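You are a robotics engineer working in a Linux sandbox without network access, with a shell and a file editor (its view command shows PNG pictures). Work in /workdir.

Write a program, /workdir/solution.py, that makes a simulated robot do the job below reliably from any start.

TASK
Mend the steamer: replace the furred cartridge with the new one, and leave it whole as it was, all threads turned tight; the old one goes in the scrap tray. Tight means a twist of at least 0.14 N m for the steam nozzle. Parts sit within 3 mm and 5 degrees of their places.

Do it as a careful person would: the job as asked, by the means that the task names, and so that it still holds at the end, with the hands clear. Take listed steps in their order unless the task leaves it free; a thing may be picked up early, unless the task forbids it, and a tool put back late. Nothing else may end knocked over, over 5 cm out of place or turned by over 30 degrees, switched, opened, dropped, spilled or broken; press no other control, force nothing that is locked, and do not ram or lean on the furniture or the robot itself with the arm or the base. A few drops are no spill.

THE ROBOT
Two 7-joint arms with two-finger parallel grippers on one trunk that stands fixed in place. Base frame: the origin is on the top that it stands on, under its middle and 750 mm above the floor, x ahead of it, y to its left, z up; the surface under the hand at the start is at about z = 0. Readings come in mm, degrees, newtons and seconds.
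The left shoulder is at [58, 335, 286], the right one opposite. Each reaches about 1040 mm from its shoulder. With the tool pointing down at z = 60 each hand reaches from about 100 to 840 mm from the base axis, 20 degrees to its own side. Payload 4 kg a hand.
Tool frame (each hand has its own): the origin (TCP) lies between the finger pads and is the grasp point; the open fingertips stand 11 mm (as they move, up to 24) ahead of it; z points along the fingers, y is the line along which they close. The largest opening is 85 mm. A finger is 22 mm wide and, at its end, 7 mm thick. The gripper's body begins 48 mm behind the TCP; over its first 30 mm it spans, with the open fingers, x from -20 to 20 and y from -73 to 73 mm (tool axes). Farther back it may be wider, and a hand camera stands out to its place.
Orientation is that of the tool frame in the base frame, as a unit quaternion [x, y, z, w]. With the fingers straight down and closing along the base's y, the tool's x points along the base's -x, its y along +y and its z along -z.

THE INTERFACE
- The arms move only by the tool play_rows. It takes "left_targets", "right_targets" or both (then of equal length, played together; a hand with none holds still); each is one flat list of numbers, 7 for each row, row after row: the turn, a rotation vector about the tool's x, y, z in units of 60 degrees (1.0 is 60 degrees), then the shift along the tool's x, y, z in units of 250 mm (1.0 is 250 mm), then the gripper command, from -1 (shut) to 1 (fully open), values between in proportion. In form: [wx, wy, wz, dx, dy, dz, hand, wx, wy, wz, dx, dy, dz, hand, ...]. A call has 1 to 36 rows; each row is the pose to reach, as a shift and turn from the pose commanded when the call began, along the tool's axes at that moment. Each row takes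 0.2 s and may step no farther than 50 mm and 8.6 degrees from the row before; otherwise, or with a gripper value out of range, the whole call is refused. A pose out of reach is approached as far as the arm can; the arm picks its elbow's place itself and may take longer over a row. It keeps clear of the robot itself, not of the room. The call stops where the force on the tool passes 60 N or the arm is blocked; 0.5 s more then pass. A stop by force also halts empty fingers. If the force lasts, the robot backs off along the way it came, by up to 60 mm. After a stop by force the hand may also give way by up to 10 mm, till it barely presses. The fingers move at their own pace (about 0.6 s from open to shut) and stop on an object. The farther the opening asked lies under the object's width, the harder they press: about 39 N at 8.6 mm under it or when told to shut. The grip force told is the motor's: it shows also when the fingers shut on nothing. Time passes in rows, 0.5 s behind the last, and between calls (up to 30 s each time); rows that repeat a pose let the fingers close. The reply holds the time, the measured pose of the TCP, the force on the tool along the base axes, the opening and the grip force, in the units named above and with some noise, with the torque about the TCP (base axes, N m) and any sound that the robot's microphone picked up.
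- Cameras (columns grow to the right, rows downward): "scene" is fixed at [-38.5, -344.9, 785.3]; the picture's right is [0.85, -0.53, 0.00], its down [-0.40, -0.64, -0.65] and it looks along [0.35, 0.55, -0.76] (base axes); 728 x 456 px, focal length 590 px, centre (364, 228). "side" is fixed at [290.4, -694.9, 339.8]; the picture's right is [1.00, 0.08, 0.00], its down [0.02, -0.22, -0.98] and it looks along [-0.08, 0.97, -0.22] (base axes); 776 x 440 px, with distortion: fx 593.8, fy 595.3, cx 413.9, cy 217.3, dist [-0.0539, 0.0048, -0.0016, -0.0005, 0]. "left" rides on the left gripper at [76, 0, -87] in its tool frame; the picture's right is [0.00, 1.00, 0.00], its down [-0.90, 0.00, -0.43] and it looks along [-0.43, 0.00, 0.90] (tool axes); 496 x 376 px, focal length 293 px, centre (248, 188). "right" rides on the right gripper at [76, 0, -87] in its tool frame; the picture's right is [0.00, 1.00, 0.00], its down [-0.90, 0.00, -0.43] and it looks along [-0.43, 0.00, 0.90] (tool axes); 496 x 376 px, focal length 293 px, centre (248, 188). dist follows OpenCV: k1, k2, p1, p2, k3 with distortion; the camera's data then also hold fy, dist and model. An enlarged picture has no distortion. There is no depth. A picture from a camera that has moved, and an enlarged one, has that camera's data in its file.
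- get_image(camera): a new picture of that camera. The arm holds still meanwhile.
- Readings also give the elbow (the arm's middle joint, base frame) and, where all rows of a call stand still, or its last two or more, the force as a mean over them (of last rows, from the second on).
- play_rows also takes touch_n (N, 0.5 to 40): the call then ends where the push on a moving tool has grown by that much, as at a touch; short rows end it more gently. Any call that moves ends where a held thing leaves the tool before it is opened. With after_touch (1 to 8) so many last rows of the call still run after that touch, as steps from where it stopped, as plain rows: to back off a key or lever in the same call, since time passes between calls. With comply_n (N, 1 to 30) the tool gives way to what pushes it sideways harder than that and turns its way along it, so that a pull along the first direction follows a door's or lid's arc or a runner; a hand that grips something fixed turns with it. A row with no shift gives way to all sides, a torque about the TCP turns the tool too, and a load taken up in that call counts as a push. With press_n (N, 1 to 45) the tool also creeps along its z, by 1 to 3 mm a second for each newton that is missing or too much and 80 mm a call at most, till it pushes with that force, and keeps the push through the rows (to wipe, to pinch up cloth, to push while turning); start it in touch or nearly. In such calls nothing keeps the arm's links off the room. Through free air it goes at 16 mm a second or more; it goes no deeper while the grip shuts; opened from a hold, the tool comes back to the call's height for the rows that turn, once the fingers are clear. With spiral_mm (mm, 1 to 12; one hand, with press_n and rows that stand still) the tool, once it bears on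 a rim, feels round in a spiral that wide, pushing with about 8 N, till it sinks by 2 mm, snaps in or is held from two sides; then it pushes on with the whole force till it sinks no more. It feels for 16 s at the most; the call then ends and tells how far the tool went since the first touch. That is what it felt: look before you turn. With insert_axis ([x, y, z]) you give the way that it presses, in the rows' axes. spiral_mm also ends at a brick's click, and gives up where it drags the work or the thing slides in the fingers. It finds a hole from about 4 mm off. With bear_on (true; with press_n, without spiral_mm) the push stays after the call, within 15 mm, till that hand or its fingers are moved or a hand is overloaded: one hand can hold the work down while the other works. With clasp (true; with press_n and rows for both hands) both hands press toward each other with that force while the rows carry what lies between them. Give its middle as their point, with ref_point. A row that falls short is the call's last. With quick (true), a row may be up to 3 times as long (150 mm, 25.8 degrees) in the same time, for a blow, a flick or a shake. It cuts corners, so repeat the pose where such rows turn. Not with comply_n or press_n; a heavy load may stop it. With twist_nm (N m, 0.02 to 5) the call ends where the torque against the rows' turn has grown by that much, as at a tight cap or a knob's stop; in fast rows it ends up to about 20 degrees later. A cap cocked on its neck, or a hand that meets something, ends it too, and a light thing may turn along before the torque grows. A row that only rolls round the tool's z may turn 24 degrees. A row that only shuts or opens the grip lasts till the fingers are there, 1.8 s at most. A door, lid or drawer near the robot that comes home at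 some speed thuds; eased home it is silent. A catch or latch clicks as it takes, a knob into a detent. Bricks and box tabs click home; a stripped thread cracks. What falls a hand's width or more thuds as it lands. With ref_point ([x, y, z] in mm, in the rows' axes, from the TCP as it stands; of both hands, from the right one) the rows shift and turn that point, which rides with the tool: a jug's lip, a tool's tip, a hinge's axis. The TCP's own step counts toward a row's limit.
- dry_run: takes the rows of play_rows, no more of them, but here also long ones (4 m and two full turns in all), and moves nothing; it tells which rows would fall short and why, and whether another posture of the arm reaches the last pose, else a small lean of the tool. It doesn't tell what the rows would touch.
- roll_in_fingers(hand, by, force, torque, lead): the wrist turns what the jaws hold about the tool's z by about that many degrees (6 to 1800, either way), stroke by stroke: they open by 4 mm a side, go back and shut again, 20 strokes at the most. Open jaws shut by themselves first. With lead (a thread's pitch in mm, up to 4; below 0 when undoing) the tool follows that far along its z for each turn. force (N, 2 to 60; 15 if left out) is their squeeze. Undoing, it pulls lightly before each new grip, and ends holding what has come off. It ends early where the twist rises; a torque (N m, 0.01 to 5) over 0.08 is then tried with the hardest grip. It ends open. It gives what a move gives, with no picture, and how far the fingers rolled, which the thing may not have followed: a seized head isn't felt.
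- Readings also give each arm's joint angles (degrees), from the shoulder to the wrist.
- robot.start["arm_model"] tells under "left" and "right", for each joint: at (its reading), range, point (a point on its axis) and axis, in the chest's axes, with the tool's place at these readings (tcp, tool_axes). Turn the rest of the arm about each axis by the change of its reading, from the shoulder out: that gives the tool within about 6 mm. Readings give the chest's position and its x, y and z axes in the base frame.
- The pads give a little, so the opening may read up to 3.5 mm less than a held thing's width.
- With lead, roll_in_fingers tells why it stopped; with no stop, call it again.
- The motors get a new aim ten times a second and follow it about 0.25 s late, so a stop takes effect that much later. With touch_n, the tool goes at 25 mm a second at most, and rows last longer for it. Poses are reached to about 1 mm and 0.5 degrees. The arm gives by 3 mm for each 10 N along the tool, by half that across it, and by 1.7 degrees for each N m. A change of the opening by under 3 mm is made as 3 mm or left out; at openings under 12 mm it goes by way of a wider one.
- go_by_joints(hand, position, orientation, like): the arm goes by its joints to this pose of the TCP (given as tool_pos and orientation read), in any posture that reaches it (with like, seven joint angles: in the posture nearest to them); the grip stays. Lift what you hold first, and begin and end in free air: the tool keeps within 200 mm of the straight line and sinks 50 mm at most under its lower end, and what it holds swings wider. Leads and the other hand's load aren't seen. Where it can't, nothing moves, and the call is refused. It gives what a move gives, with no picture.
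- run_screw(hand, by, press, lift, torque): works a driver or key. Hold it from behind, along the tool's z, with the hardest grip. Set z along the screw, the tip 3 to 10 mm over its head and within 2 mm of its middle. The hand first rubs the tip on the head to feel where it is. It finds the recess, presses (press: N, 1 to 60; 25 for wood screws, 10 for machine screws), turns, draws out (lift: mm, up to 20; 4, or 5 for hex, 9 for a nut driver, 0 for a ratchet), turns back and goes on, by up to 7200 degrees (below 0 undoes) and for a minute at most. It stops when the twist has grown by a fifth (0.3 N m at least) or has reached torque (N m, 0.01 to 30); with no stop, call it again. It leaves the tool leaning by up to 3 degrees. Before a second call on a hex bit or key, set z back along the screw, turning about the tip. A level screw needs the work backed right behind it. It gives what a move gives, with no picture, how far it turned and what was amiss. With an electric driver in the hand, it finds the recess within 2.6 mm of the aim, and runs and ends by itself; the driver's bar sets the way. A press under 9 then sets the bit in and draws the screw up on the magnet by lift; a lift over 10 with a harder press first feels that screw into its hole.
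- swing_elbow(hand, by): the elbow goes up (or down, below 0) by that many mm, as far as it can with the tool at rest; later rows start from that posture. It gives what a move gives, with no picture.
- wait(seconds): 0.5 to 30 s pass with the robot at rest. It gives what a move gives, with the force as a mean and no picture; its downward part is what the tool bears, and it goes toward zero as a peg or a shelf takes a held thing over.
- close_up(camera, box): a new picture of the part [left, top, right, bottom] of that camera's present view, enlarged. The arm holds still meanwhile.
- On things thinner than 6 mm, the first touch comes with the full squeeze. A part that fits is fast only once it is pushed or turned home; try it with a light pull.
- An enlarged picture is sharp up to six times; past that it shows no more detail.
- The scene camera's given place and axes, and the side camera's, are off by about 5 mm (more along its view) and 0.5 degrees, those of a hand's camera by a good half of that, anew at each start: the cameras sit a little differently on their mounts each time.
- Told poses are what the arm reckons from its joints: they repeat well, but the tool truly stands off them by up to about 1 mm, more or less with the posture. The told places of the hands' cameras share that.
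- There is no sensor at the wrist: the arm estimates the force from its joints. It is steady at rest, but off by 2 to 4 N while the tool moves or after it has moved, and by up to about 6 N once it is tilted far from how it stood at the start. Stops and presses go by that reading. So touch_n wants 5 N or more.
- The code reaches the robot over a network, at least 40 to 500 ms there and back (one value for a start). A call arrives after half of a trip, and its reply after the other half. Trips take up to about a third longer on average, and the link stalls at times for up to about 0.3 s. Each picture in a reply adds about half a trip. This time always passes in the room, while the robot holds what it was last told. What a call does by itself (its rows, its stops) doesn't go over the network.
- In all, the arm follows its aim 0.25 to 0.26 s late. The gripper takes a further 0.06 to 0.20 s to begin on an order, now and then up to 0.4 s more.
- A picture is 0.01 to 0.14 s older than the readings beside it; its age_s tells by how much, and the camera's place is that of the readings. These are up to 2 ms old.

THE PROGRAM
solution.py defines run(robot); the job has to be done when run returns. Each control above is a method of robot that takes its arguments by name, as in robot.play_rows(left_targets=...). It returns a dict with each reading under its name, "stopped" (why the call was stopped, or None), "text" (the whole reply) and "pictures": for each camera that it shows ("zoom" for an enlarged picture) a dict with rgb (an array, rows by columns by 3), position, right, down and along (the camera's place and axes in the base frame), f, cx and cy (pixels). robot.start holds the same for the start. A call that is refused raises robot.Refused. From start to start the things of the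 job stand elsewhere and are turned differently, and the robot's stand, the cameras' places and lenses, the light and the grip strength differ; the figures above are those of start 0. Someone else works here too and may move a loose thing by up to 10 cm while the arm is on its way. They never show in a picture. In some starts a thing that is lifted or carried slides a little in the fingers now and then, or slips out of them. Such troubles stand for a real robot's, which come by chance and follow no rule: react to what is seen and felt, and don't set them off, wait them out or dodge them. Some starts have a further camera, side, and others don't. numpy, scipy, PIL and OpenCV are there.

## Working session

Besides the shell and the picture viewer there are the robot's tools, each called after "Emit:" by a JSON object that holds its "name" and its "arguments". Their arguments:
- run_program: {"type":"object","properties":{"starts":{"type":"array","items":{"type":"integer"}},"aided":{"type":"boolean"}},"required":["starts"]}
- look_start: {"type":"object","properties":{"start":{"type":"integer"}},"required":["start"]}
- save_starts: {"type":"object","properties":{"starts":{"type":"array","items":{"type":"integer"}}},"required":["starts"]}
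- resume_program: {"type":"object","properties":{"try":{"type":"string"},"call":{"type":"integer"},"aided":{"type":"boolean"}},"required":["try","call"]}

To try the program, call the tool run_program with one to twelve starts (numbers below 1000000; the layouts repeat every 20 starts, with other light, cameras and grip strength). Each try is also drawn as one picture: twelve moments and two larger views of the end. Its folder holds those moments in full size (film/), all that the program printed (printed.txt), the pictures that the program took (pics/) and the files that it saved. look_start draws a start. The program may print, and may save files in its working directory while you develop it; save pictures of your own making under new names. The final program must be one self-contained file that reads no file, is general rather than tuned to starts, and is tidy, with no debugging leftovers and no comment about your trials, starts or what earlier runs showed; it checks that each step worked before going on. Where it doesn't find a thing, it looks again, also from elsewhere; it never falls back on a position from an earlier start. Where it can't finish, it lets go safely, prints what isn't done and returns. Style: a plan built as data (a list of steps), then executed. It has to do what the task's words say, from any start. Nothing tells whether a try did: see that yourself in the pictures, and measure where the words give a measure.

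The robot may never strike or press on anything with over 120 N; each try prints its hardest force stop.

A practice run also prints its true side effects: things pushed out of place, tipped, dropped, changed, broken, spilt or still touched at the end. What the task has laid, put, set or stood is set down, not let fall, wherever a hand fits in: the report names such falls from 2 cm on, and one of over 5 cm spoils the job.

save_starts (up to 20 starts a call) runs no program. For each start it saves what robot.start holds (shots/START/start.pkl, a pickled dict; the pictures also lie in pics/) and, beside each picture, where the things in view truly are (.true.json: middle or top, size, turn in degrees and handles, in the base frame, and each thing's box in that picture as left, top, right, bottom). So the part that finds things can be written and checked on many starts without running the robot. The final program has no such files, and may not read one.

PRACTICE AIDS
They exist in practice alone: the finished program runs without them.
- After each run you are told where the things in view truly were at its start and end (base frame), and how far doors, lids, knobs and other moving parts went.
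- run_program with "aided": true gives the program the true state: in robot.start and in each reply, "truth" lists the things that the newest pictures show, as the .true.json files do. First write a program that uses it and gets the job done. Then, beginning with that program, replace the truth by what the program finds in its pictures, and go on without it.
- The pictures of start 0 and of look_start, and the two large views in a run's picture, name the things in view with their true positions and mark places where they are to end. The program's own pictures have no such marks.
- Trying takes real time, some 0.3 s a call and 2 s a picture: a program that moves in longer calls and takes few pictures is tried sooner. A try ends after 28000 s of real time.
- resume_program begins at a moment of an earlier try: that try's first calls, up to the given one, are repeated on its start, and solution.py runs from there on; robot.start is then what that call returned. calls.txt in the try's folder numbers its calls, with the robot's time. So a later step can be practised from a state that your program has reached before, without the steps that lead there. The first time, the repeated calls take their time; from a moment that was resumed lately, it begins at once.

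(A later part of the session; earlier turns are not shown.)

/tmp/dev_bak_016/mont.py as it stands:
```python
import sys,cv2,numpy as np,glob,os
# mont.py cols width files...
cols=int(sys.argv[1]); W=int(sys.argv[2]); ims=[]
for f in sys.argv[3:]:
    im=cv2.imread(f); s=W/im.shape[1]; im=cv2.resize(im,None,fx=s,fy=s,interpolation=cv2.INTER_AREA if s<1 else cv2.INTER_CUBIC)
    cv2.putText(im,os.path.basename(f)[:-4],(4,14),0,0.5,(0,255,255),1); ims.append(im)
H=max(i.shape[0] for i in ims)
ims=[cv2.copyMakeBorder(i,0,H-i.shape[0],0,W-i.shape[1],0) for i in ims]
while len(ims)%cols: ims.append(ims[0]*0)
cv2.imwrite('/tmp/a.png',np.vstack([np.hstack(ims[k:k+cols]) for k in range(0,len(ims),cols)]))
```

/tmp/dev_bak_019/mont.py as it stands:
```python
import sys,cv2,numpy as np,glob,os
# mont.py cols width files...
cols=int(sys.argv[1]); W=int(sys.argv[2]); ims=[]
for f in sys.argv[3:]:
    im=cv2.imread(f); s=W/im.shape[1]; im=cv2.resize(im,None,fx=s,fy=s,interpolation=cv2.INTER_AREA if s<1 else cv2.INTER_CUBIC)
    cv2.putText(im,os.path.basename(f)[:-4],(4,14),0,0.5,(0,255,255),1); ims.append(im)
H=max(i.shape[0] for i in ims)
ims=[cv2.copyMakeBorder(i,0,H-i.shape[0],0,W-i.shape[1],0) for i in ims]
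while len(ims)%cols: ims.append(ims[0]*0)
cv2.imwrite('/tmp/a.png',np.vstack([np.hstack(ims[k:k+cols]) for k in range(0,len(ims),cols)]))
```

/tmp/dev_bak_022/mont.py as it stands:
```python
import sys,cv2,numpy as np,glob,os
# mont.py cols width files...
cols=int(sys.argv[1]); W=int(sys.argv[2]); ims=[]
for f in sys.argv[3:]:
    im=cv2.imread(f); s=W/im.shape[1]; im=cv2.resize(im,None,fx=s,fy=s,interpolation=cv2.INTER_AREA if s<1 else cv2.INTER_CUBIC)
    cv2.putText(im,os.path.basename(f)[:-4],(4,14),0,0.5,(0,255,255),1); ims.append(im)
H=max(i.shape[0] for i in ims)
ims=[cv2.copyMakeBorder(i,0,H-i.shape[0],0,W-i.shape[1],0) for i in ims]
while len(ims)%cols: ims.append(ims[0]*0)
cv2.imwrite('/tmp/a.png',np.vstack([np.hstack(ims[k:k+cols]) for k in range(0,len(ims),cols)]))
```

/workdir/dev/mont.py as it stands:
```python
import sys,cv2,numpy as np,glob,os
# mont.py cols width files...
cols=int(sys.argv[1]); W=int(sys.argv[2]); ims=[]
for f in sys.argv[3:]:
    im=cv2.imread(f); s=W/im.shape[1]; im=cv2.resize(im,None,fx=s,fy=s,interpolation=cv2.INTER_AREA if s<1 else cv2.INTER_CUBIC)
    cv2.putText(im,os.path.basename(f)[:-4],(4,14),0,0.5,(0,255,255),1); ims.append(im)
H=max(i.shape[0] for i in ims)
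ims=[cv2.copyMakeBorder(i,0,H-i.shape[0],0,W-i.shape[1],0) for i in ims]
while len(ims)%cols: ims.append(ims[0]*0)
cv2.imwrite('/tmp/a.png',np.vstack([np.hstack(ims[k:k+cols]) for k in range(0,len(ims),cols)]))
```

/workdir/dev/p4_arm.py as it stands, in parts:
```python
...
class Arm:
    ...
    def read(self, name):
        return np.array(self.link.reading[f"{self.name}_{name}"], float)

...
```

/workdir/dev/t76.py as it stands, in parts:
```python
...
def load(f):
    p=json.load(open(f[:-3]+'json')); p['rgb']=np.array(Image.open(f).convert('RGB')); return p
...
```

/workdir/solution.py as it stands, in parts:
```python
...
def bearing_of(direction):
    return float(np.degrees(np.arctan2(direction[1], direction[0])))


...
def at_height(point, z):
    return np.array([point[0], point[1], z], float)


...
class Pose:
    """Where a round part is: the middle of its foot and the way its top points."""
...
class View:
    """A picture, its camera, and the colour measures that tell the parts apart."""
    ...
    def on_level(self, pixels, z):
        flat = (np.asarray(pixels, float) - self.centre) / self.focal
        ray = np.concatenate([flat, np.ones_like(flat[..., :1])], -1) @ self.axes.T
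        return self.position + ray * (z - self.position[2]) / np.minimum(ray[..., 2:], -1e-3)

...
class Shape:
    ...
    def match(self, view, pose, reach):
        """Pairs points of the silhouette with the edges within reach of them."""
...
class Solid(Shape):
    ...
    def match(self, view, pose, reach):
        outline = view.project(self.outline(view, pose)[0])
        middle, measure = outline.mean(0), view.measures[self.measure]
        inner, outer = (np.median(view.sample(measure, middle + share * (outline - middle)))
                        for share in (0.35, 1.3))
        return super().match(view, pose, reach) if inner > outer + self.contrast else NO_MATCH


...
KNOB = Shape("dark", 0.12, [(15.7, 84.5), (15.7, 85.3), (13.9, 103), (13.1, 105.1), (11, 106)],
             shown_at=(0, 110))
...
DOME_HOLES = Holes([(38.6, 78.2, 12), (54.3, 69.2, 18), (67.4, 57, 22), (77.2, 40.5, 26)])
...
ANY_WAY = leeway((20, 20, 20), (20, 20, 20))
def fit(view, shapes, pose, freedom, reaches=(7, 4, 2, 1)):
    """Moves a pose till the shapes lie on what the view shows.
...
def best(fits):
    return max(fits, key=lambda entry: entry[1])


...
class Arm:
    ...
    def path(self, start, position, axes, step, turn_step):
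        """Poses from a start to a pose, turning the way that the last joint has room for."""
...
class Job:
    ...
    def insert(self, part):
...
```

```bash
cd /workdir && P=runs/048_start9606/pics; python3 dev/mont.py 4 400 $P/065_zoom.png $P/068_zoom.png $P/072_zoom.png $P/079_zoom.png $P/082_zoom.png $P/091_zoom.png $P/094_zoom.png $P/098_zoom.png $P/332_zoom.png $P/335_zoom.png $P/338_zoom.png $P/342_zoom.png $P/349_zoom.png $P/350_zoom.png $P/360_zoom.png $P/364_zoom.png; ls -la /tmp/a.png
```

```text
-rw-r--r-- 1 agent agent 2259880 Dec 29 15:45 /tmp/a.png
```

View /tmp/a.png

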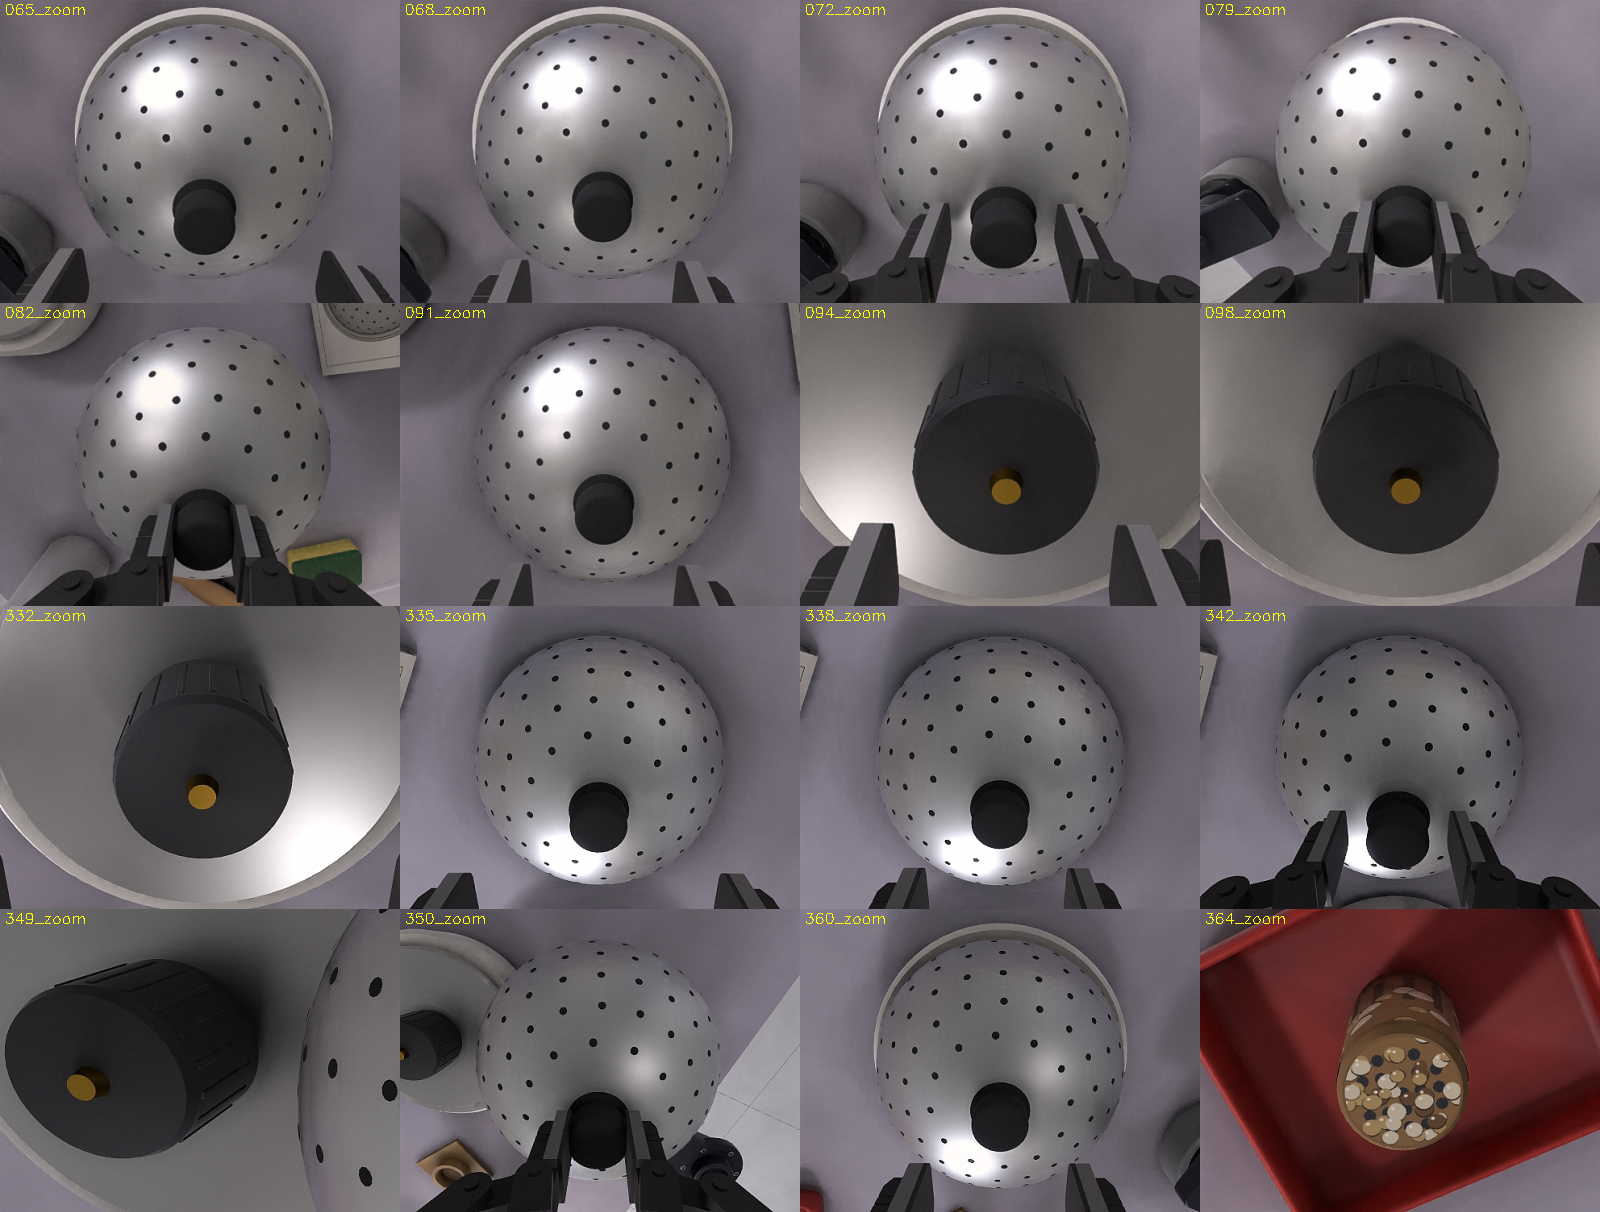

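```bash
cd /workdir && cat > dev/t77.py <<'EOF'
"""t77.py DIR...: bearing of the dome's hole pattern in each close-up that shows the dome"""
import sys,glob,json; sys.path.insert(0,'/workdir')
from solution import *
from PIL import Image
from multiprocessing import Pool
RINGS=[(38.6, 78.2, 12), (54.3, 69.2, 18), (67.4, 57, 22), (77.2, 40.5, 26)]
def one(f):
    p=json.load(open(f[:-3]+'json')); p['rgb']=np.array(Image.open(f).convert('RGB'))
    v=View(p,np.zeros(6)); n=f.split('/')[-1][:3]
    mid=(v.size-1)/2
    res=[]
    for z in (0,52,v.position[2]-87-110):
        c=v.on_level(mid,z+50)
        res.append(fit(v,[KNOB,DOME_HOLES],Pose(at_height(c,z)),ANY_WAY))
    q,s=best(res)
    if s<0.6: return None
    m=DOME_HOLES.match(v,q,1)
    d=m.points-q.foot; h=d@q.axis
    ang=np.degrees(np.arctan2(d[:,1],d[:,0]))
    out=[]
    for r,z,k in RINGS:
        a=ang[abs(h-z)<2]
        out.append(np.degrees(np.angle(np.exp(1j*np.radians(a*k)).mean()))/k if len(a) else np.nan)
    return f"#{n} s{s:.2f} foot {np.round(q.foot,1)} tilt {q.tilt:.1f} cam {np.round(v.position)} camyaw {bearing_of(np.array(p['right'])):.1f} rings {np.round(out,1)}"
for d in sys.argv[1:]:
    print(d)
    with Pool(4) as P: print('\n'.join(x for x in P.map(one,sorted(glob.glob(d+'/pics/*_zoom.png'))) if x))
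EOF
timeout 550 python3 dev/t77.py runs/048_start9606
```

```text
runs/048_start9606
#016 s0.99 foot [227.8   7.5  48.1] tilt 0.2 cam [297. -19. 523.] camyaw 90.1 rings [ 4.  -2.   4.  -5.9]
#032 s0.61 foot [225.2  12.1  49.7] tilt 0.6 cam [260.  28. 333.] camyaw -64.9 rings [ 3.5 -1.7  5.2  nan]
#052 s0.64 foot [223.6  11.6  54.2] tilt 0.7 cam [194.  27. 333.] camyaw 62.8 rings [ 2.4 -1.9  3.8  nan]
```

```bash
cd /workdir && python3 - <<'EOF'
import re
s=open('dev/t77.py').read()
s=s.replace("""    for z in (0,52,v.position[2]-87-110):
        c=v.on_level(mid,z+50)
        res.append(fit(v,[KNOB,DOME_HOLES],Pose(at_height(c,z)),ANY_WAY))
""","""    R=np.array([p['right'],p['down'],p['along']]).T@np.array([[0,1,0],[-.9,0,-.43],[-.43,0,.9]])
    tcp=v.position-R@[76,0,-87]
    for z in (0,52,tcp[2]-110):
        res.append(fit(v,[KNOB,DOME_HOLES],Pose(at_height(tcp,z)),ANY_WAY))
""")
open('dev/t77.py','w').write(s)
EOF
timeout 550 python3 dev/t77.py runs/048_start9606 runs/048_start9202; for n in 065 072 091 335 342 350 360; do python3 -c "
import json;p=json.load(open('runs/048_start9606/pics/${n}_zoom.json'));print('$n',{k:p[k] for k in p if k in('camera','name','position','right','of')})"; done
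```

```text
runs/048_start9606
#021 s1.00 foot [227.9  12.1  48.4] tilt 0.1 cam [262. -59. 283.] camyaw -153.1 rings [ 3.7 -2.   3.7 -5.5]
#023 s0.73 foot [226.8   7.7  50.4] tilt 0.7 cam [162. -24. 332.] camyaw 119.0 rings [ 3.6 -2.2  nan  nan]
#026 s0.60 foot [226.3   7.5  49.7] tilt 0.8 cam [161. -24. 262.] camyaw 119.2 rings [ 3.3 -1.5  nan  nan]
#041 s1.00 foot [227.2  11.3  53.1] tilt 0.3 cam [257.  79. 282.] camyaw -25.3 rings [ 2.3 -2.   3.4 -5.4]
#043 s0.70 foot [228.9   7.9  54.6] tilt 0.8 cam [296. -19. 333.] camyaw -113.2 rings [ 2.5 -2.8  nan  nan]
#065 s1.00 foot [227.5  11.1  53. ] tilt 0.2 cam [258.  79. 282.] camyaw -25.1 rings [ 2.3 -2.   3.4 -5.6]
#068 s1.00 foot [227.3  11.4  53.1] tilt 0.2 cam [258.  79. 318.] camyaw -25.1 rings [ 2.  -2.   3.5 -5.2]
#072 s0.90 foot [227.2  11.   53. ] tilt 0.0 cam [259.  79. 248.] camyaw -25.2 rings [ 2.7 -2.   3.4 -5.8]
#079 s0.83 foot [226.8  11.1 126.6] tilt 0.2 cam [259.  78. 322.] camyaw -25.6 rings [ 2.1 -2.1  3.2 -5.8]
#082 s0.83 foot [ 320.5 -209.9  126.4] tilt 0.6 cam [ 352. -141.  321.] camyaw -25.5 rings [ 2.7 -1.9  3.5 -5.7]
#091 s1.00 foot [ 321.1 -207.7    0.7] tilt 0.2 cam [ 352. -141.  267.] camyaw -25.4 rings [ 2.8 -2.   3.7 -5.2]
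#335 s1.00 foot [ 321.7 -207.1   -3.9] tilt 0.0 cam [ 353. -277.  250.] camyaw -154.8 rings [ 4.  -2.   4.1 -4.7]
#338 s1.00 foot [ 321.4 -206.9   -3.7] tilt 0.1 cam [ 353. -278.  266.] camyaw -154.7 rings [ 4.  -2.   4.2 -4.7]
#342 s0.89 foot [ 321.4 -206.6   -3.6] tilt 0.5 cam [ 353. -278.  196.] camyaw -154.7 rings [ 3.8 -1.8  4.  -5.2]
#350 s0.84 foot [ 76.3 -60.6 118.8] tilt 1.3 cam [ 107. -133.  321.] camyaw -154.7 rings [-2.6 -6.9 -1.   3.1]
#360 s0.98 foot [225.8   8.   48.3] tilt 0.1 cam [256. -60. 312.] camyaw -154.7 rings [-2.  -6.7 -0.7  3.2]
runs/048_start9202
#017 s0.97 foot [257.6  -6.1  47.7] tilt 0.2 cam [300. -71. 282.] camyaw -149.7 rings [8.  2.1 3.4 3.3]
#019 s0.70 foot [260.2  -5.8  49.4] tilt 0.8 cam [192. -46. 332.] camyaw 121.9 rings [8.1 2.3 nan nan]
#022 s0.63 foot [259.9  -5.9  49. ] tilt 0.8 cam [192. -46. 262.] camyaw 122.0 rings [8.1 2.5 nan nan]
#026 s0.63 foot [260.3  -9.6  48.7] tilt 0.8 cam [324.  30. 262.] camyaw -62.1 rings [7.9 3.8 nan nan]
#037 s0.99 foot [261.4  -9.   47.2] tilt 0.2 cam [298.  58. 281.] camyaw -31.1 rings [8.  2.  3.3 4.6]
#039 s0.67 foot [262.3  -9.5  49.1] tilt 0.9 cam [326. -47. 331.] camyaw -119.4 rings [8.  3.2 nan nan]
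#062 s0.99 foot [261.3  -9.2  47.1] tilt 0.2 cam [300.  56. 282.] camyaw -31.3 rings [8.  2.  3.2 4.6]
#065 s1.00 foot [261.3  -8.9  47.3] tilt 0.2 cam [300.  57. 318.] camyaw -31.3 rings [8.  2.  3.2 4.6]
#069 s0.90 foot [261.1  -9.5  47.4] tilt 0.1 cam [300.  56. 248.] camyaw -31.2 rings [7.9 1.7 3.4 4.3]
#076 s0.85 foot [261.1  -9.9 120.8] tilt 0.2 cam [301.  56. 321.] camyaw -31.8 rings [7.4 1.9 3.4 4.3]
#080 s0.86 foot [ 390.1 -210.8  120.3] tilt 0.3 cam [ 430. -145.  321.] camyaw -31.8 rings [8.1 1.9 3.3 4. ]
#089 s1.00 foot [ 389.8 -210.6   -4.8] tilt 0.2 cam [ 430. -146.  266.] camyaw -31.8 rings [8.  2.  3.3 4.5]
#315 s0.97 foot [ 390. -210.   -5.] tilt 0.2 cam [ 461. -183.  251.] camyaw -69.1 rings [8.  2.  3.3 4.2]
#318 s0.97 foot [ 389.9 -210.    -5. ] tilt 0.2 cam [ 461. -182.  266.] camyaw -69.0 rings [8.  2.  3.3 4.2]
#321 s0.86 foot [ 389.9 -210.3   -5.2] tilt 0.2 cam [ 462. -182.  196.] camyaw -69.0 rings [8.3 2.3 3.2 4.1]
#329 s0.82 foot [ 319.  -163.4  119.6] tilt 0.2 cam [ 390. -135.  321.] camyaw -69.1 rings [8.6 2.  3.3 4.2]
#339 s0.99 foot [261.1  -8.7  47.2] tilt 0.2 cam [333.  20. 309.] camyaw -69.0 rings [8.  2.  3.3 4.2]
065 {'position': [257.7, 78.6, 282.4], 'right': [0.9052, -0.4249, -0.0017]}
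072 {'position': [258.6, 79.1, 248.0], 'right': [0.905, -0.4253, -0.0021]}
091 {'position': [351.5, -140.8, 266.6], 'right': [0.9033, -0.429, 0.0023]}
335 {'position': [352.6, -277.2, 250.0], 'right': [-0.9048, -0.4259, -0.0005]}
342 {'position': [352.6, -277.7, 196.2], 'right': [-0.9041, -0.4272, -0.0002]}
350 {'position': [107.3, -133.1, 320.8], 'right': [-0.9042, -0.4271, -0.0001]}
360 {'position': [256.3, -60.5, 312.0], 'right': [-0.9039, -0.4277, 0.0071]}
```

```bash
cd /workdir && cat > dev/t78.py <<'EOF'
"""t78.py DIR...: turn of the dome's hole pattern between the first and last close-ups on the steamer"""
import sys,glob,json; sys.path.insert(0,'/workdir')
from solution import *
from PIL import Image
from multiprocessing import Pool
RINGS=[(38.6, 78.2, 12), (54.3, 69.2, 18), (67.4, 57, 22), (77.2, 40.5, 26)]
def phases(f):
    p=json.load(open(f[:-3]+'json')); p['rgb']=np.array(Image.open(f).convert('RGB'))
    v=View(p,np.zeros(6))
    R=np.array([p['right'],p['down'],p['along']]).T@np.array([[0,1,0],[-.9,0,-.43],[-.43,0,.9]])
    tcp=v.position-R@[76,0,-87]
    q,s=fit(v,[KNOB,DOME_HOLES],Pose(at_height(tcp,52)),ANY_WAY)
    if s<0.88 or abs(q.foot[2]-52)>10: return None
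    m=DOME_HOLES.match(v,q,1)
    d=m.points-q.foot; h=d@q.axis
    ang=np.arctan2(d[:,1],d[:,0])
    return np.array([np.exp(1j*ang[abs(h-z)<2]*k).sum() for r,z,k in RINGS])
def one(d):
    fs=sorted(glob.glob(d+'/pics/*_zoom.png'))
    first=next((x for x in map(phases,fs[:25]) if x is not None),None)
    last=next((x for x in map(phases,fs[::-1][:14]) if x is not None),None)
    if first is None or last is None: return d+' ?'
    a=np.arange(-90,90,0.1); k=np.array([r[2] for r in RINGS])
    u=lambda z:z/np.maximum(abs(z),1e-9)
    sc=np.real((u(last)*np.conj(u(first)))[None]*np.exp(-1j*np.radians(a)[:,None]*k)).mean(1)
    far=abs(a-a[sc.argmax()])>8
    return f"{d} turned {a[sc.argmax()]:.1f} score {sc.max():.2f} next {sc[far].max():.2f} phases {np.round(np.degrees(np.angle(first))/k,1)}"
with Pool(4) as P: print('\n'.join(P.map(one,sys.argv[1:])))
EOF
timeout 570 python3 dev/t78.py runs/047_start* runs/048_start*; grep -H . runs/047_start*/printed.txt | grep -v mended
```

```text
runs/047_start8010 turned -0.1 score 1.00 next 0.66 phases [ 6.   0.1  6.9 -2.4]
runs/047_start8111 turned -0.3 score 1.00 next 0.66 phases [-10.   -6.    4.6  -2.6]
runs/047_start8212 turned 7.1 score 0.97 next 0.67 phases [-8.   6.6  3.8  1.2]
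runs/047_start8313 turned 4.2 score 0.99 next 0.68 phases [ 4.   0.   5.6 -4.6]
runs/047_start8414 turned -0.3 score 0.99 next 0.72 phases [ 2.  -2.   3.4 -6.7]
runs/047_start8515 turned -4.9 score 0.99 next 0.70 phases [-6.   8.   5.3  3.4]
runs/047_start8616 turned -0.4 score 0.98 next 0.69 phases [-12.   -8.    1.6  -4.6]
runs/047_start8717 turned -1.1 score 1.00 next 0.67 phases [-14.   -9.1   6.1   3.2]
runs/047_start8818 turned 0.4 score 0.99 next 0.71 phases [-1.2  4.  -3.   6.3]
runs/047_start8919 turned -0.0 score 1.00 next 0.67 phases [ 6.  10.   4.  -0.8]
runs/048_start9000 turned -0.7 score 0.98 next 0.67 phases [ 2.  -4.   2.9 -6.7]
runs/048_start9101 turned 0.1 score 1.00 next 0.66 phases [-14.   -0.2   3.    5. ]
runs/048_start9202 turned 0.3 score 0.99 next 0.68 phases [8.  2.1 3.4 3.3]
runs/048_start9303 turned -0.6 score 0.98 next 0.69 phases [12.   6.  -4.2  3.3]
runs/048_start9404 turned 0.6 score 0.99 next 0.67 phases [-8.   6.1  3.2  1.4]
runs/048_start9505 turned 0.9 score 0.99 next 0.71 phases [-4.  -8.9  8.   5.7]
runs/048_start9606 turned -4.9 score 0.99 next 0.73 phases [ 3.7 -2.   3.7 -5.5]
runs/048_start9707 turned -0.1 score 0.99 next 0.67 phases [ 3.2  8.   1.1 -3.5]
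runs/048_start9808 turned -0.0 score 1.00 next 0.66 phases [ 8.  -8.1 -4.6 -2.8]
runs/048_start9909 turned -1.0 score 0.99 next 0.69 phases [ 5.  10.  -8.1 -6.6]
runs/047_start8010/printed.txt:set the dome aside: the dome has slipped out of the fingers
runs/047_start8212/printed.txt:set the dome aside: the dome has slipped out of the fingers
runs/047_start8212/printed.txt:set the nozzle aside: the nozzle has slipped out of the fingers
runs/047_start8313/printed.txt:push the new cartridge home: the new cartridge has slipped out of the fingers
runs/047_start8313/printed.txt:press the dome on: the dome is not between the fingers
runs/047_start8515/printed.txt:set the dome aside: the dome has slipped out of the fingers
runs/047_start8515/printed.txt:put the old cartridge in the scrap tray: the old cartridge has slipped out of the fingers
```

```bash
cd /workdir && P=runs/048_start9606; ls $P/film; python3 dev/mont.py 2 760 $P/pics/350_zoom.png $P/pics/000_scene.png $P/pics/000_side.png $P/pics/349_zoom.png; cat $P/pics/000_scene.json; echo; cat $P/pics/000_side.json; sed -n 74,132p solution.py; sed -n 574,631p solution.py
```

```text
00_0s.png
01_21s.png
02_50s.png
03_79s.png
04_110s.png
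05_138s.png
06_172s.png
07_219s.png
08_273s.png
09_341s.png
10_423s.png
11_515s.png
{"position": [-228.2, -466.3, 611.7], "right": [0.8114, -0.5845, 0.0], "down": [-0.2903, -0.403, -0.8679], "along": [0.5073, 0.7043, -0.4967], "f": 626.4, "cx": 364.0, "cy": 228.0, "age_s": 0.037}
{"position": [41.8, 938.4, 445.7], "right": [-0.9479, -0.3186, 0.0], "down": [-0.1001, 0.2979, -0.9493], "along": [0.3025, -0.8998, -0.3143], "f": 595.2, "cx": 413.9, "cy": 217.3, "fy": 596.7, "dist": [-0.0539, 0.0048, -0.0016, -0.0005, 0], "model": "radial", "age_s": 0.036}def axes_round(axis):
    """Right-handed axes whose third one is the given direction."""
    side = unit(np.cross([0, 1, 0] if abs(axis[1]) < 0.9 else [1, 0, 0], axis))
    return np.column_stack([side, np.cross(axis, side), axis])


def at_height(point, z):
    return np.array([point[0], point[1], z], float)


def apart(a, b):
    """The distance of two points as seen from above."""
    return float(np.hypot(a[0] - b[0], a[1] - b[1]))


def circles(rings, count=72):
    """Points on circles round the z axis, each given by its radius and height."""
    angles = np.linspace(0, 2 * np.pi, count, endpoint=False)
    return np.vstack([np.column_stack([r * np.cos(angles), r * np.sin(angles), [h] * count])
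                      for r, h in rings])


def corners(box):
    return np.array(list(itertools.product(*np.transpose(box))))


class Pose:
    """Where a round part is: the middle of its foot and the way its top points."""

    def __init__(self, foot, axis=UP):
        self.foot, self.axis = np.array(foot, float), unit(axis)

    @property
    def tilt(self):
        return angle_between(self.axis, UP)

    def at(self, height):
        return self.foot + height * self.axis

    def place(self, points):
        """Points of the part's own frame, where they are with the part in this pose."""
        return self.foot + points @ axes_round(self.axis).T

    def moved(self, position, axes):
        return Pose(position + axes @ self.foot, axes @ self.axis)

    def seen_from(self, position, axes):
        return Pose(axes.T @ (self.foot - position), axes.T @ self.axis)

    def near(self, other, height, distance, angle):
        """Whether the point at a height, and the axis, are nearly those of another pose."""
        return (np.linalg.norm(self.at(height) - other.at(height)) < distance
                and angle_between(self.axis, other.axis) < angle)

    def flipped(self, length):
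        return Pose(self.at(length), -self.axis)


# ---------------------------------------------------------------- pictures


class Trouble(Exception):
    """Something is not as it should be; the step begins afresh."""


def fingertips(opening):
    """How far the fingertips stand ahead of the grasp point."""
    return np.interp(opening, [0, 34, 54, FULL_OPENING], [24, 22.7, 19.6, 11])


def opening_for(width):
    return min(width + 2 * PLAY, FULL_OPENING)


def finger_boxes(opening, stroke=0.0):
    """The fingers and their way inward as boxes in the tool frame, each given by two corners."""
    half, tip = opening / 2, fingertips(opening)
    finger = np.array([[[-11, half - stroke, tip - 16], [11, half + 8, tip]],
                       [[-12, half, tip - 46], [12, half + 14, tip - 16]],
                       [[-20, half, tip - 75], [20, half + 33, tip - 46]]])
    return np.concatenate([finger, np.sort(finger * [1, -1, 1], axis=1)])


def hand_boxes(opening):
    return np.concatenate([finger_boxes(opening, stroke=PLAY), HAND_BODY])


def hand_corners(opening):
    return np.vstack([corners(box) for box in hand_boxes(opening)])


def clearance(position, axes, opening, points):
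    """How near a hand in this pose comes to the points or the table."""
    boxes = hand_boxes(opening)
    local = (points[np.linalg.norm(points - position, axis=1) < 330] - position) @ axes
    gaps = np.maximum(np.maximum(boxes[:, :1] - local, local - boxes[:, 1:]), 0)
    lowest = position[2] + (boxes * axes[2]).min(1).sum(1).min()
    return min(np.linalg.norm(gaps, axis=-1).min(initial=100.0), 2 * (lowest - 4))


class Link:
    """The robot, its latest readings and the sounds that it has heard."""

    def __init__(self, robot):
        self.robot, self.reading, self.sounds = robot, robot.start, []

    def call(self, control, **arguments):
        try:
            reply = getattr(self.robot, control)(**arguments)
        except self.robot.Refused as refusal:
            raise Trouble(f"{control} was refused: {refusal}") from refusal
        if "left_tool_pos" in reply:
            self.reading = reply
        self.sounds += re.findall(r"heard: (.*)", reply["text"])
        return reply
```

View /tmp/a.png

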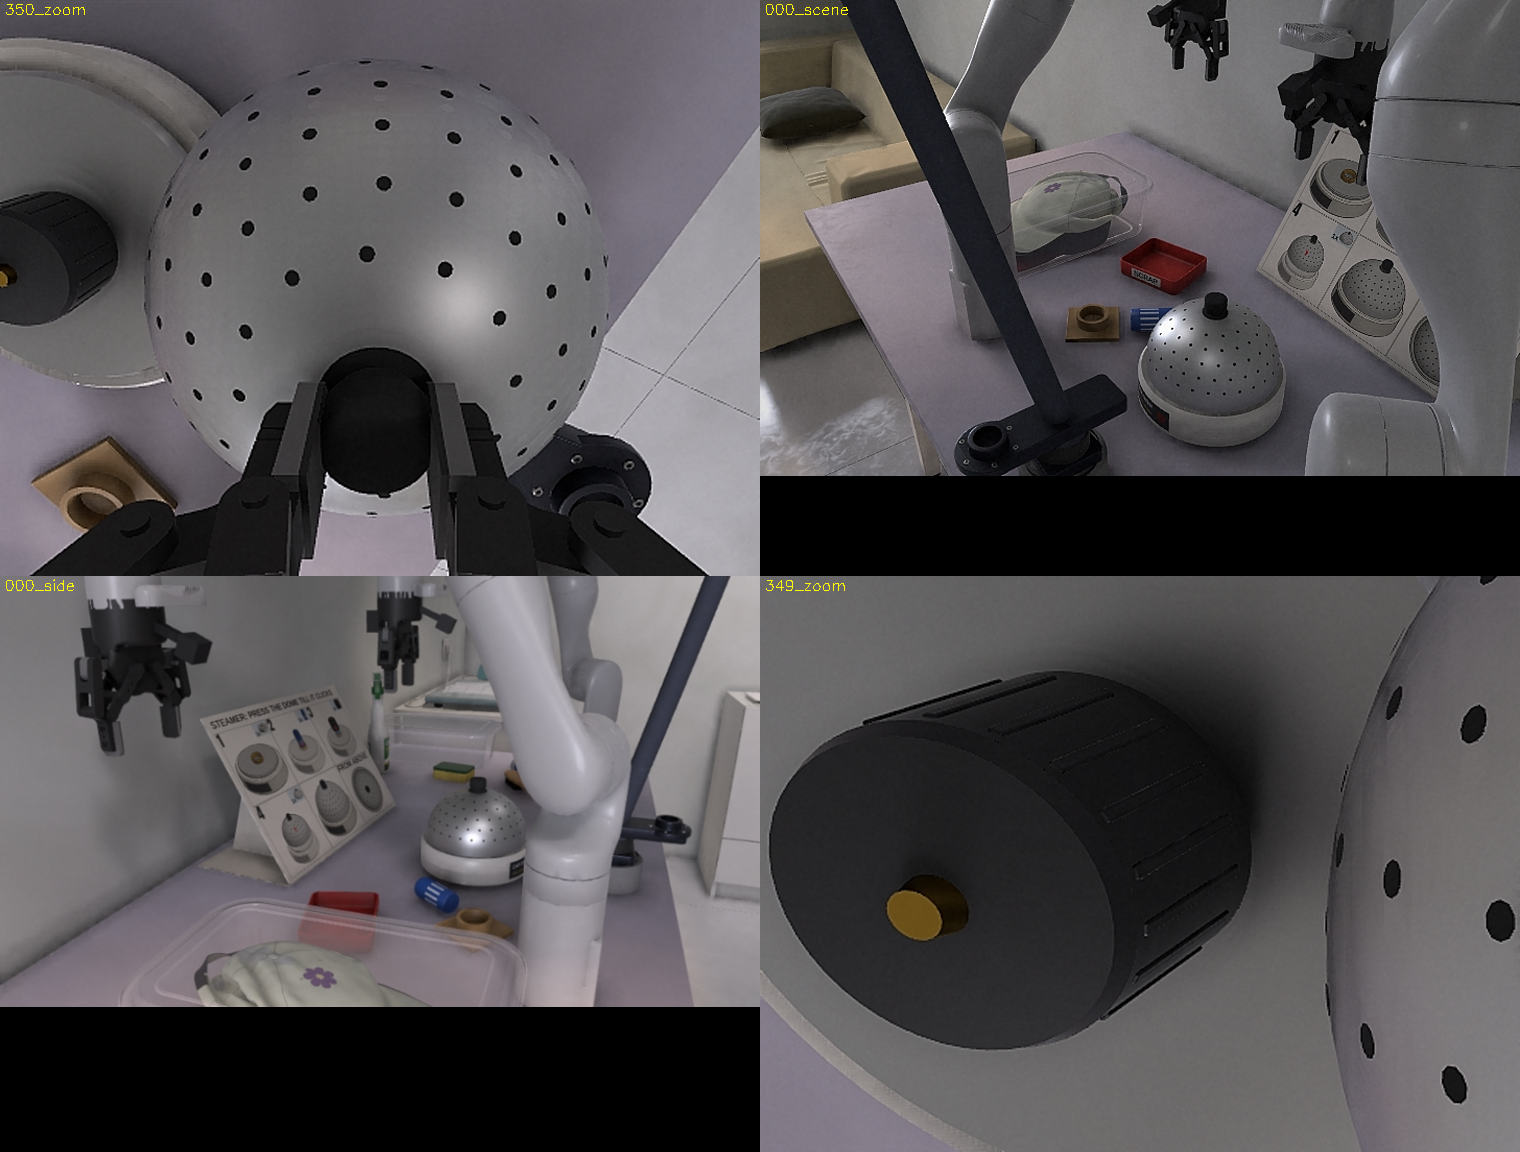

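```bash
cd /workdir && cat > solution.py <<'EOF'
import numpy as np
def run(robot):
    s = robot.start
    print(s["text"][:900])
    r = robot.wait(seconds=1)
    print(r["text"][:900])
    robot.get_image(camera="scene")
    robot.close_up(camera="scene", box=[170, 200, 470, 440])
    robot.get_image(camera="side")
    robot.get_image(camera="right")
    robot.get_image(camera="left")
EOF
```

```text
(no output)
```

Emit:
{"name": "resume_program", "arguments": {"try": "048_start9606", "call": 306}}

```text
start 9606: the program ran to its end; ended at 483 s after 6 calls; force stops 0; side effects: steam dome is still touched; picture: runs/049_start9606/film.png
truly, at the start (base frame, mm): cap steamer middle [226.0, 10.0, 36.0], turned -102.0 degrees; new cartridge middle [252.0, 169.0, 17.0], turned -124.0 degrees; steam dome middle [226.0, 10.0, 105.0], turned -102.0 degrees; scrap tray top [358.0, 285.0, 4.0], turned -73.0 degrees; cap steamer leaflet middle [570.0, -23.0, 133.0], turned -94.0 degrees; box lid middle [263.0, 508.0, 100.0], turned -88.0 degrees; scrap tray middle [358.0, 285.0, 15.0], turned -73.0 degrees; baseball cap middle [294.0, 505.0, 74.0], its own corners [[165.0, 584.0, 38.0], [165.0, 441.0, 27.0], [373.0, 430.0, 60.0], [370.0, 566.0, 82.0]], 71% lying open; storage box middle [263.0, 508.0, 50.0], turned -88.0 degrees; baseball cap middle [272.0, 514.0, 49.0], its own corners [[123.0, 580.0, 15.0], [133.0, 430.0, 13.0], [343.0, 438.0, 15.0], [400.0, 607.0, 62.0]], 68% lying open; cartridge board middle [180.0, 228.0, 12.0], turned -124.0 degrees
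truly, at the end (base frame, mm): cap steamer middle [224.0, 5.0, 36.0], turned -102.0 degrees; steam nozzle middle [224.0, 5.0, 86.0], turned 31.0 degrees; steam dome middle [76.0, -65.0, 175.0], turned -107.0 degrees; furred cartridge middle [360.0, 287.0, 39.0], turned -88.0 degrees; scrap tray top [358.0, 285.0, 4.0], turned -73.0 degrees; lid of the empty box middle [495.0, -665.0, 100.0], turned -92.0 degrees; spray bottle trigger middle [587.0, -451.0, 225.0], turned to -0.0 degrees (shut 0.0, open 20.0); lint roller roll middle [222.0, -607.0, 26.0], turned to 0.0 degrees (shut 0.0, open 360.0); lint roller middle [215.0, -658.0, 26.0], turned 82.0 degrees; empty storage box middle [495.0, -665.0, 50.0], turned -92.0 degrees; cartridge board middle [180.0, 228.0, 12.0], turned -124.0 degrees; sponge middle [390.0, -485.0, 16.0]; cap brush middle [209.0, -428.0, 16.0], turned -62.0 degrees; spray bottle middle [600.0, -485.0, 135.0], turned -70.0 degrees
truly, parts that move: spray bottle trigger turns from 0 (shut) to 20 (open) degrees: -0 at the start, -0 to -0 on the way, -0 at the end; lint roller roll turns from 0 (shut) to 360 (open) degrees: 0 at the start, 0 to 0 on the way, 0 at the end
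time_s: 480.6
left_tool_pos: [75.1, -64.3, 235.0]
left_orientation: [0.845, -0.535, -0.001, 0.0]
left_contact_force: [1.1, -0.1, -3.0]
left_wrist_torque: [0.18, 0.05, -0.07]
left_grip_width: 26.5
left_grasp_force: 39.4
left_joint angles: [130.4, 22.6, 59.1, 102.9, -21.1, 66.6, 0.0]
left_elbow: [-42.0, 196.9, 671.8]
right_tool_pos: [330.1, -619.4, 380.0]
right_orientation: [0.916, -0.4, 0.0, 0.0]
right_contact_force: [1.4, 0.8, -0.3]
right_wrist_torque: [-0.21, 0.49, 0.28]
right_grip_width: 56.3
right_grasp_force: 0.0
right_joint angles: [-16.6, 12.4, 39.7, 81.4, -7.8, 89.0, 8.6]
right_elbow: [148.1, -363.0, 696.0]
left joints allow a turn about the tool's z of: [200.0, -120.0]
chest position: [-0.2, 0.3, 285.7]
chest axes: [[1.0, 0.0, 0.0], [0.0, 1.0, 0.0], [0.0, 0.0, 1.0]]
time_s: 482.1
left_tool_pos: [75.0, -64.7, 235.0]
left_orientation: [0.845, -0.535, -0.001, 0.0]
left_contact_force: [0.6, -0.4, -3.4]
left_mean force: [0.59, -0.45, -3.39]
left_wrist_torque: [0.25, 0.01, -0.03]
left_grip_width: 26.5
left_grasp_force: 38.9
left_joint angles: [130.3, 22.7, 59.0, 102.8, -21.1, 66.6, 0.1]
left_elbow: [-42.0, 196.9, 671.8]
right_tool_pos: [330.1, -619.3, 380.1]
right_orientation: [0.916, -0.4, 0.0, 0.0]
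right_contact_force: [1.3, 0.8, -0.2]
right_mean force: [1.27, 0.8, -0.22]
right_wrist_torque: [-0.2, 0.48, 0.28]
right_grip_width: 56.3
right_grasp_force: 0.0
right_joint angles: [-16.6, 12.3, 39.7, 81.5, -7.8, 89.0, 8.6]
right_elbow: [148.1, -363.0, 696.0]
chest position: [-0.2, 0.3, 285.7]
chest axes: [[1.0, 0.0, 0.0], [0.0, 1.0, 0.0], [0.0, 0.0, 1.0]]
```

```bash
cd /workdir && cp /tmp/solution_clean_047.py solution.py; d=$(ls -d runs/049*); echo $d; ls $d/pics; python3 dev/mont.py 2 760 $(ls $d/pics/*.png | tail -5 | head -4)
```

```text
runs/049_start9606
351_scene.json
351_scene.png
352_zoom.json
352_zoom.png
353_side.json
353_side.png
354_right.json
354_right.png
355_left.json
355_left.png
```

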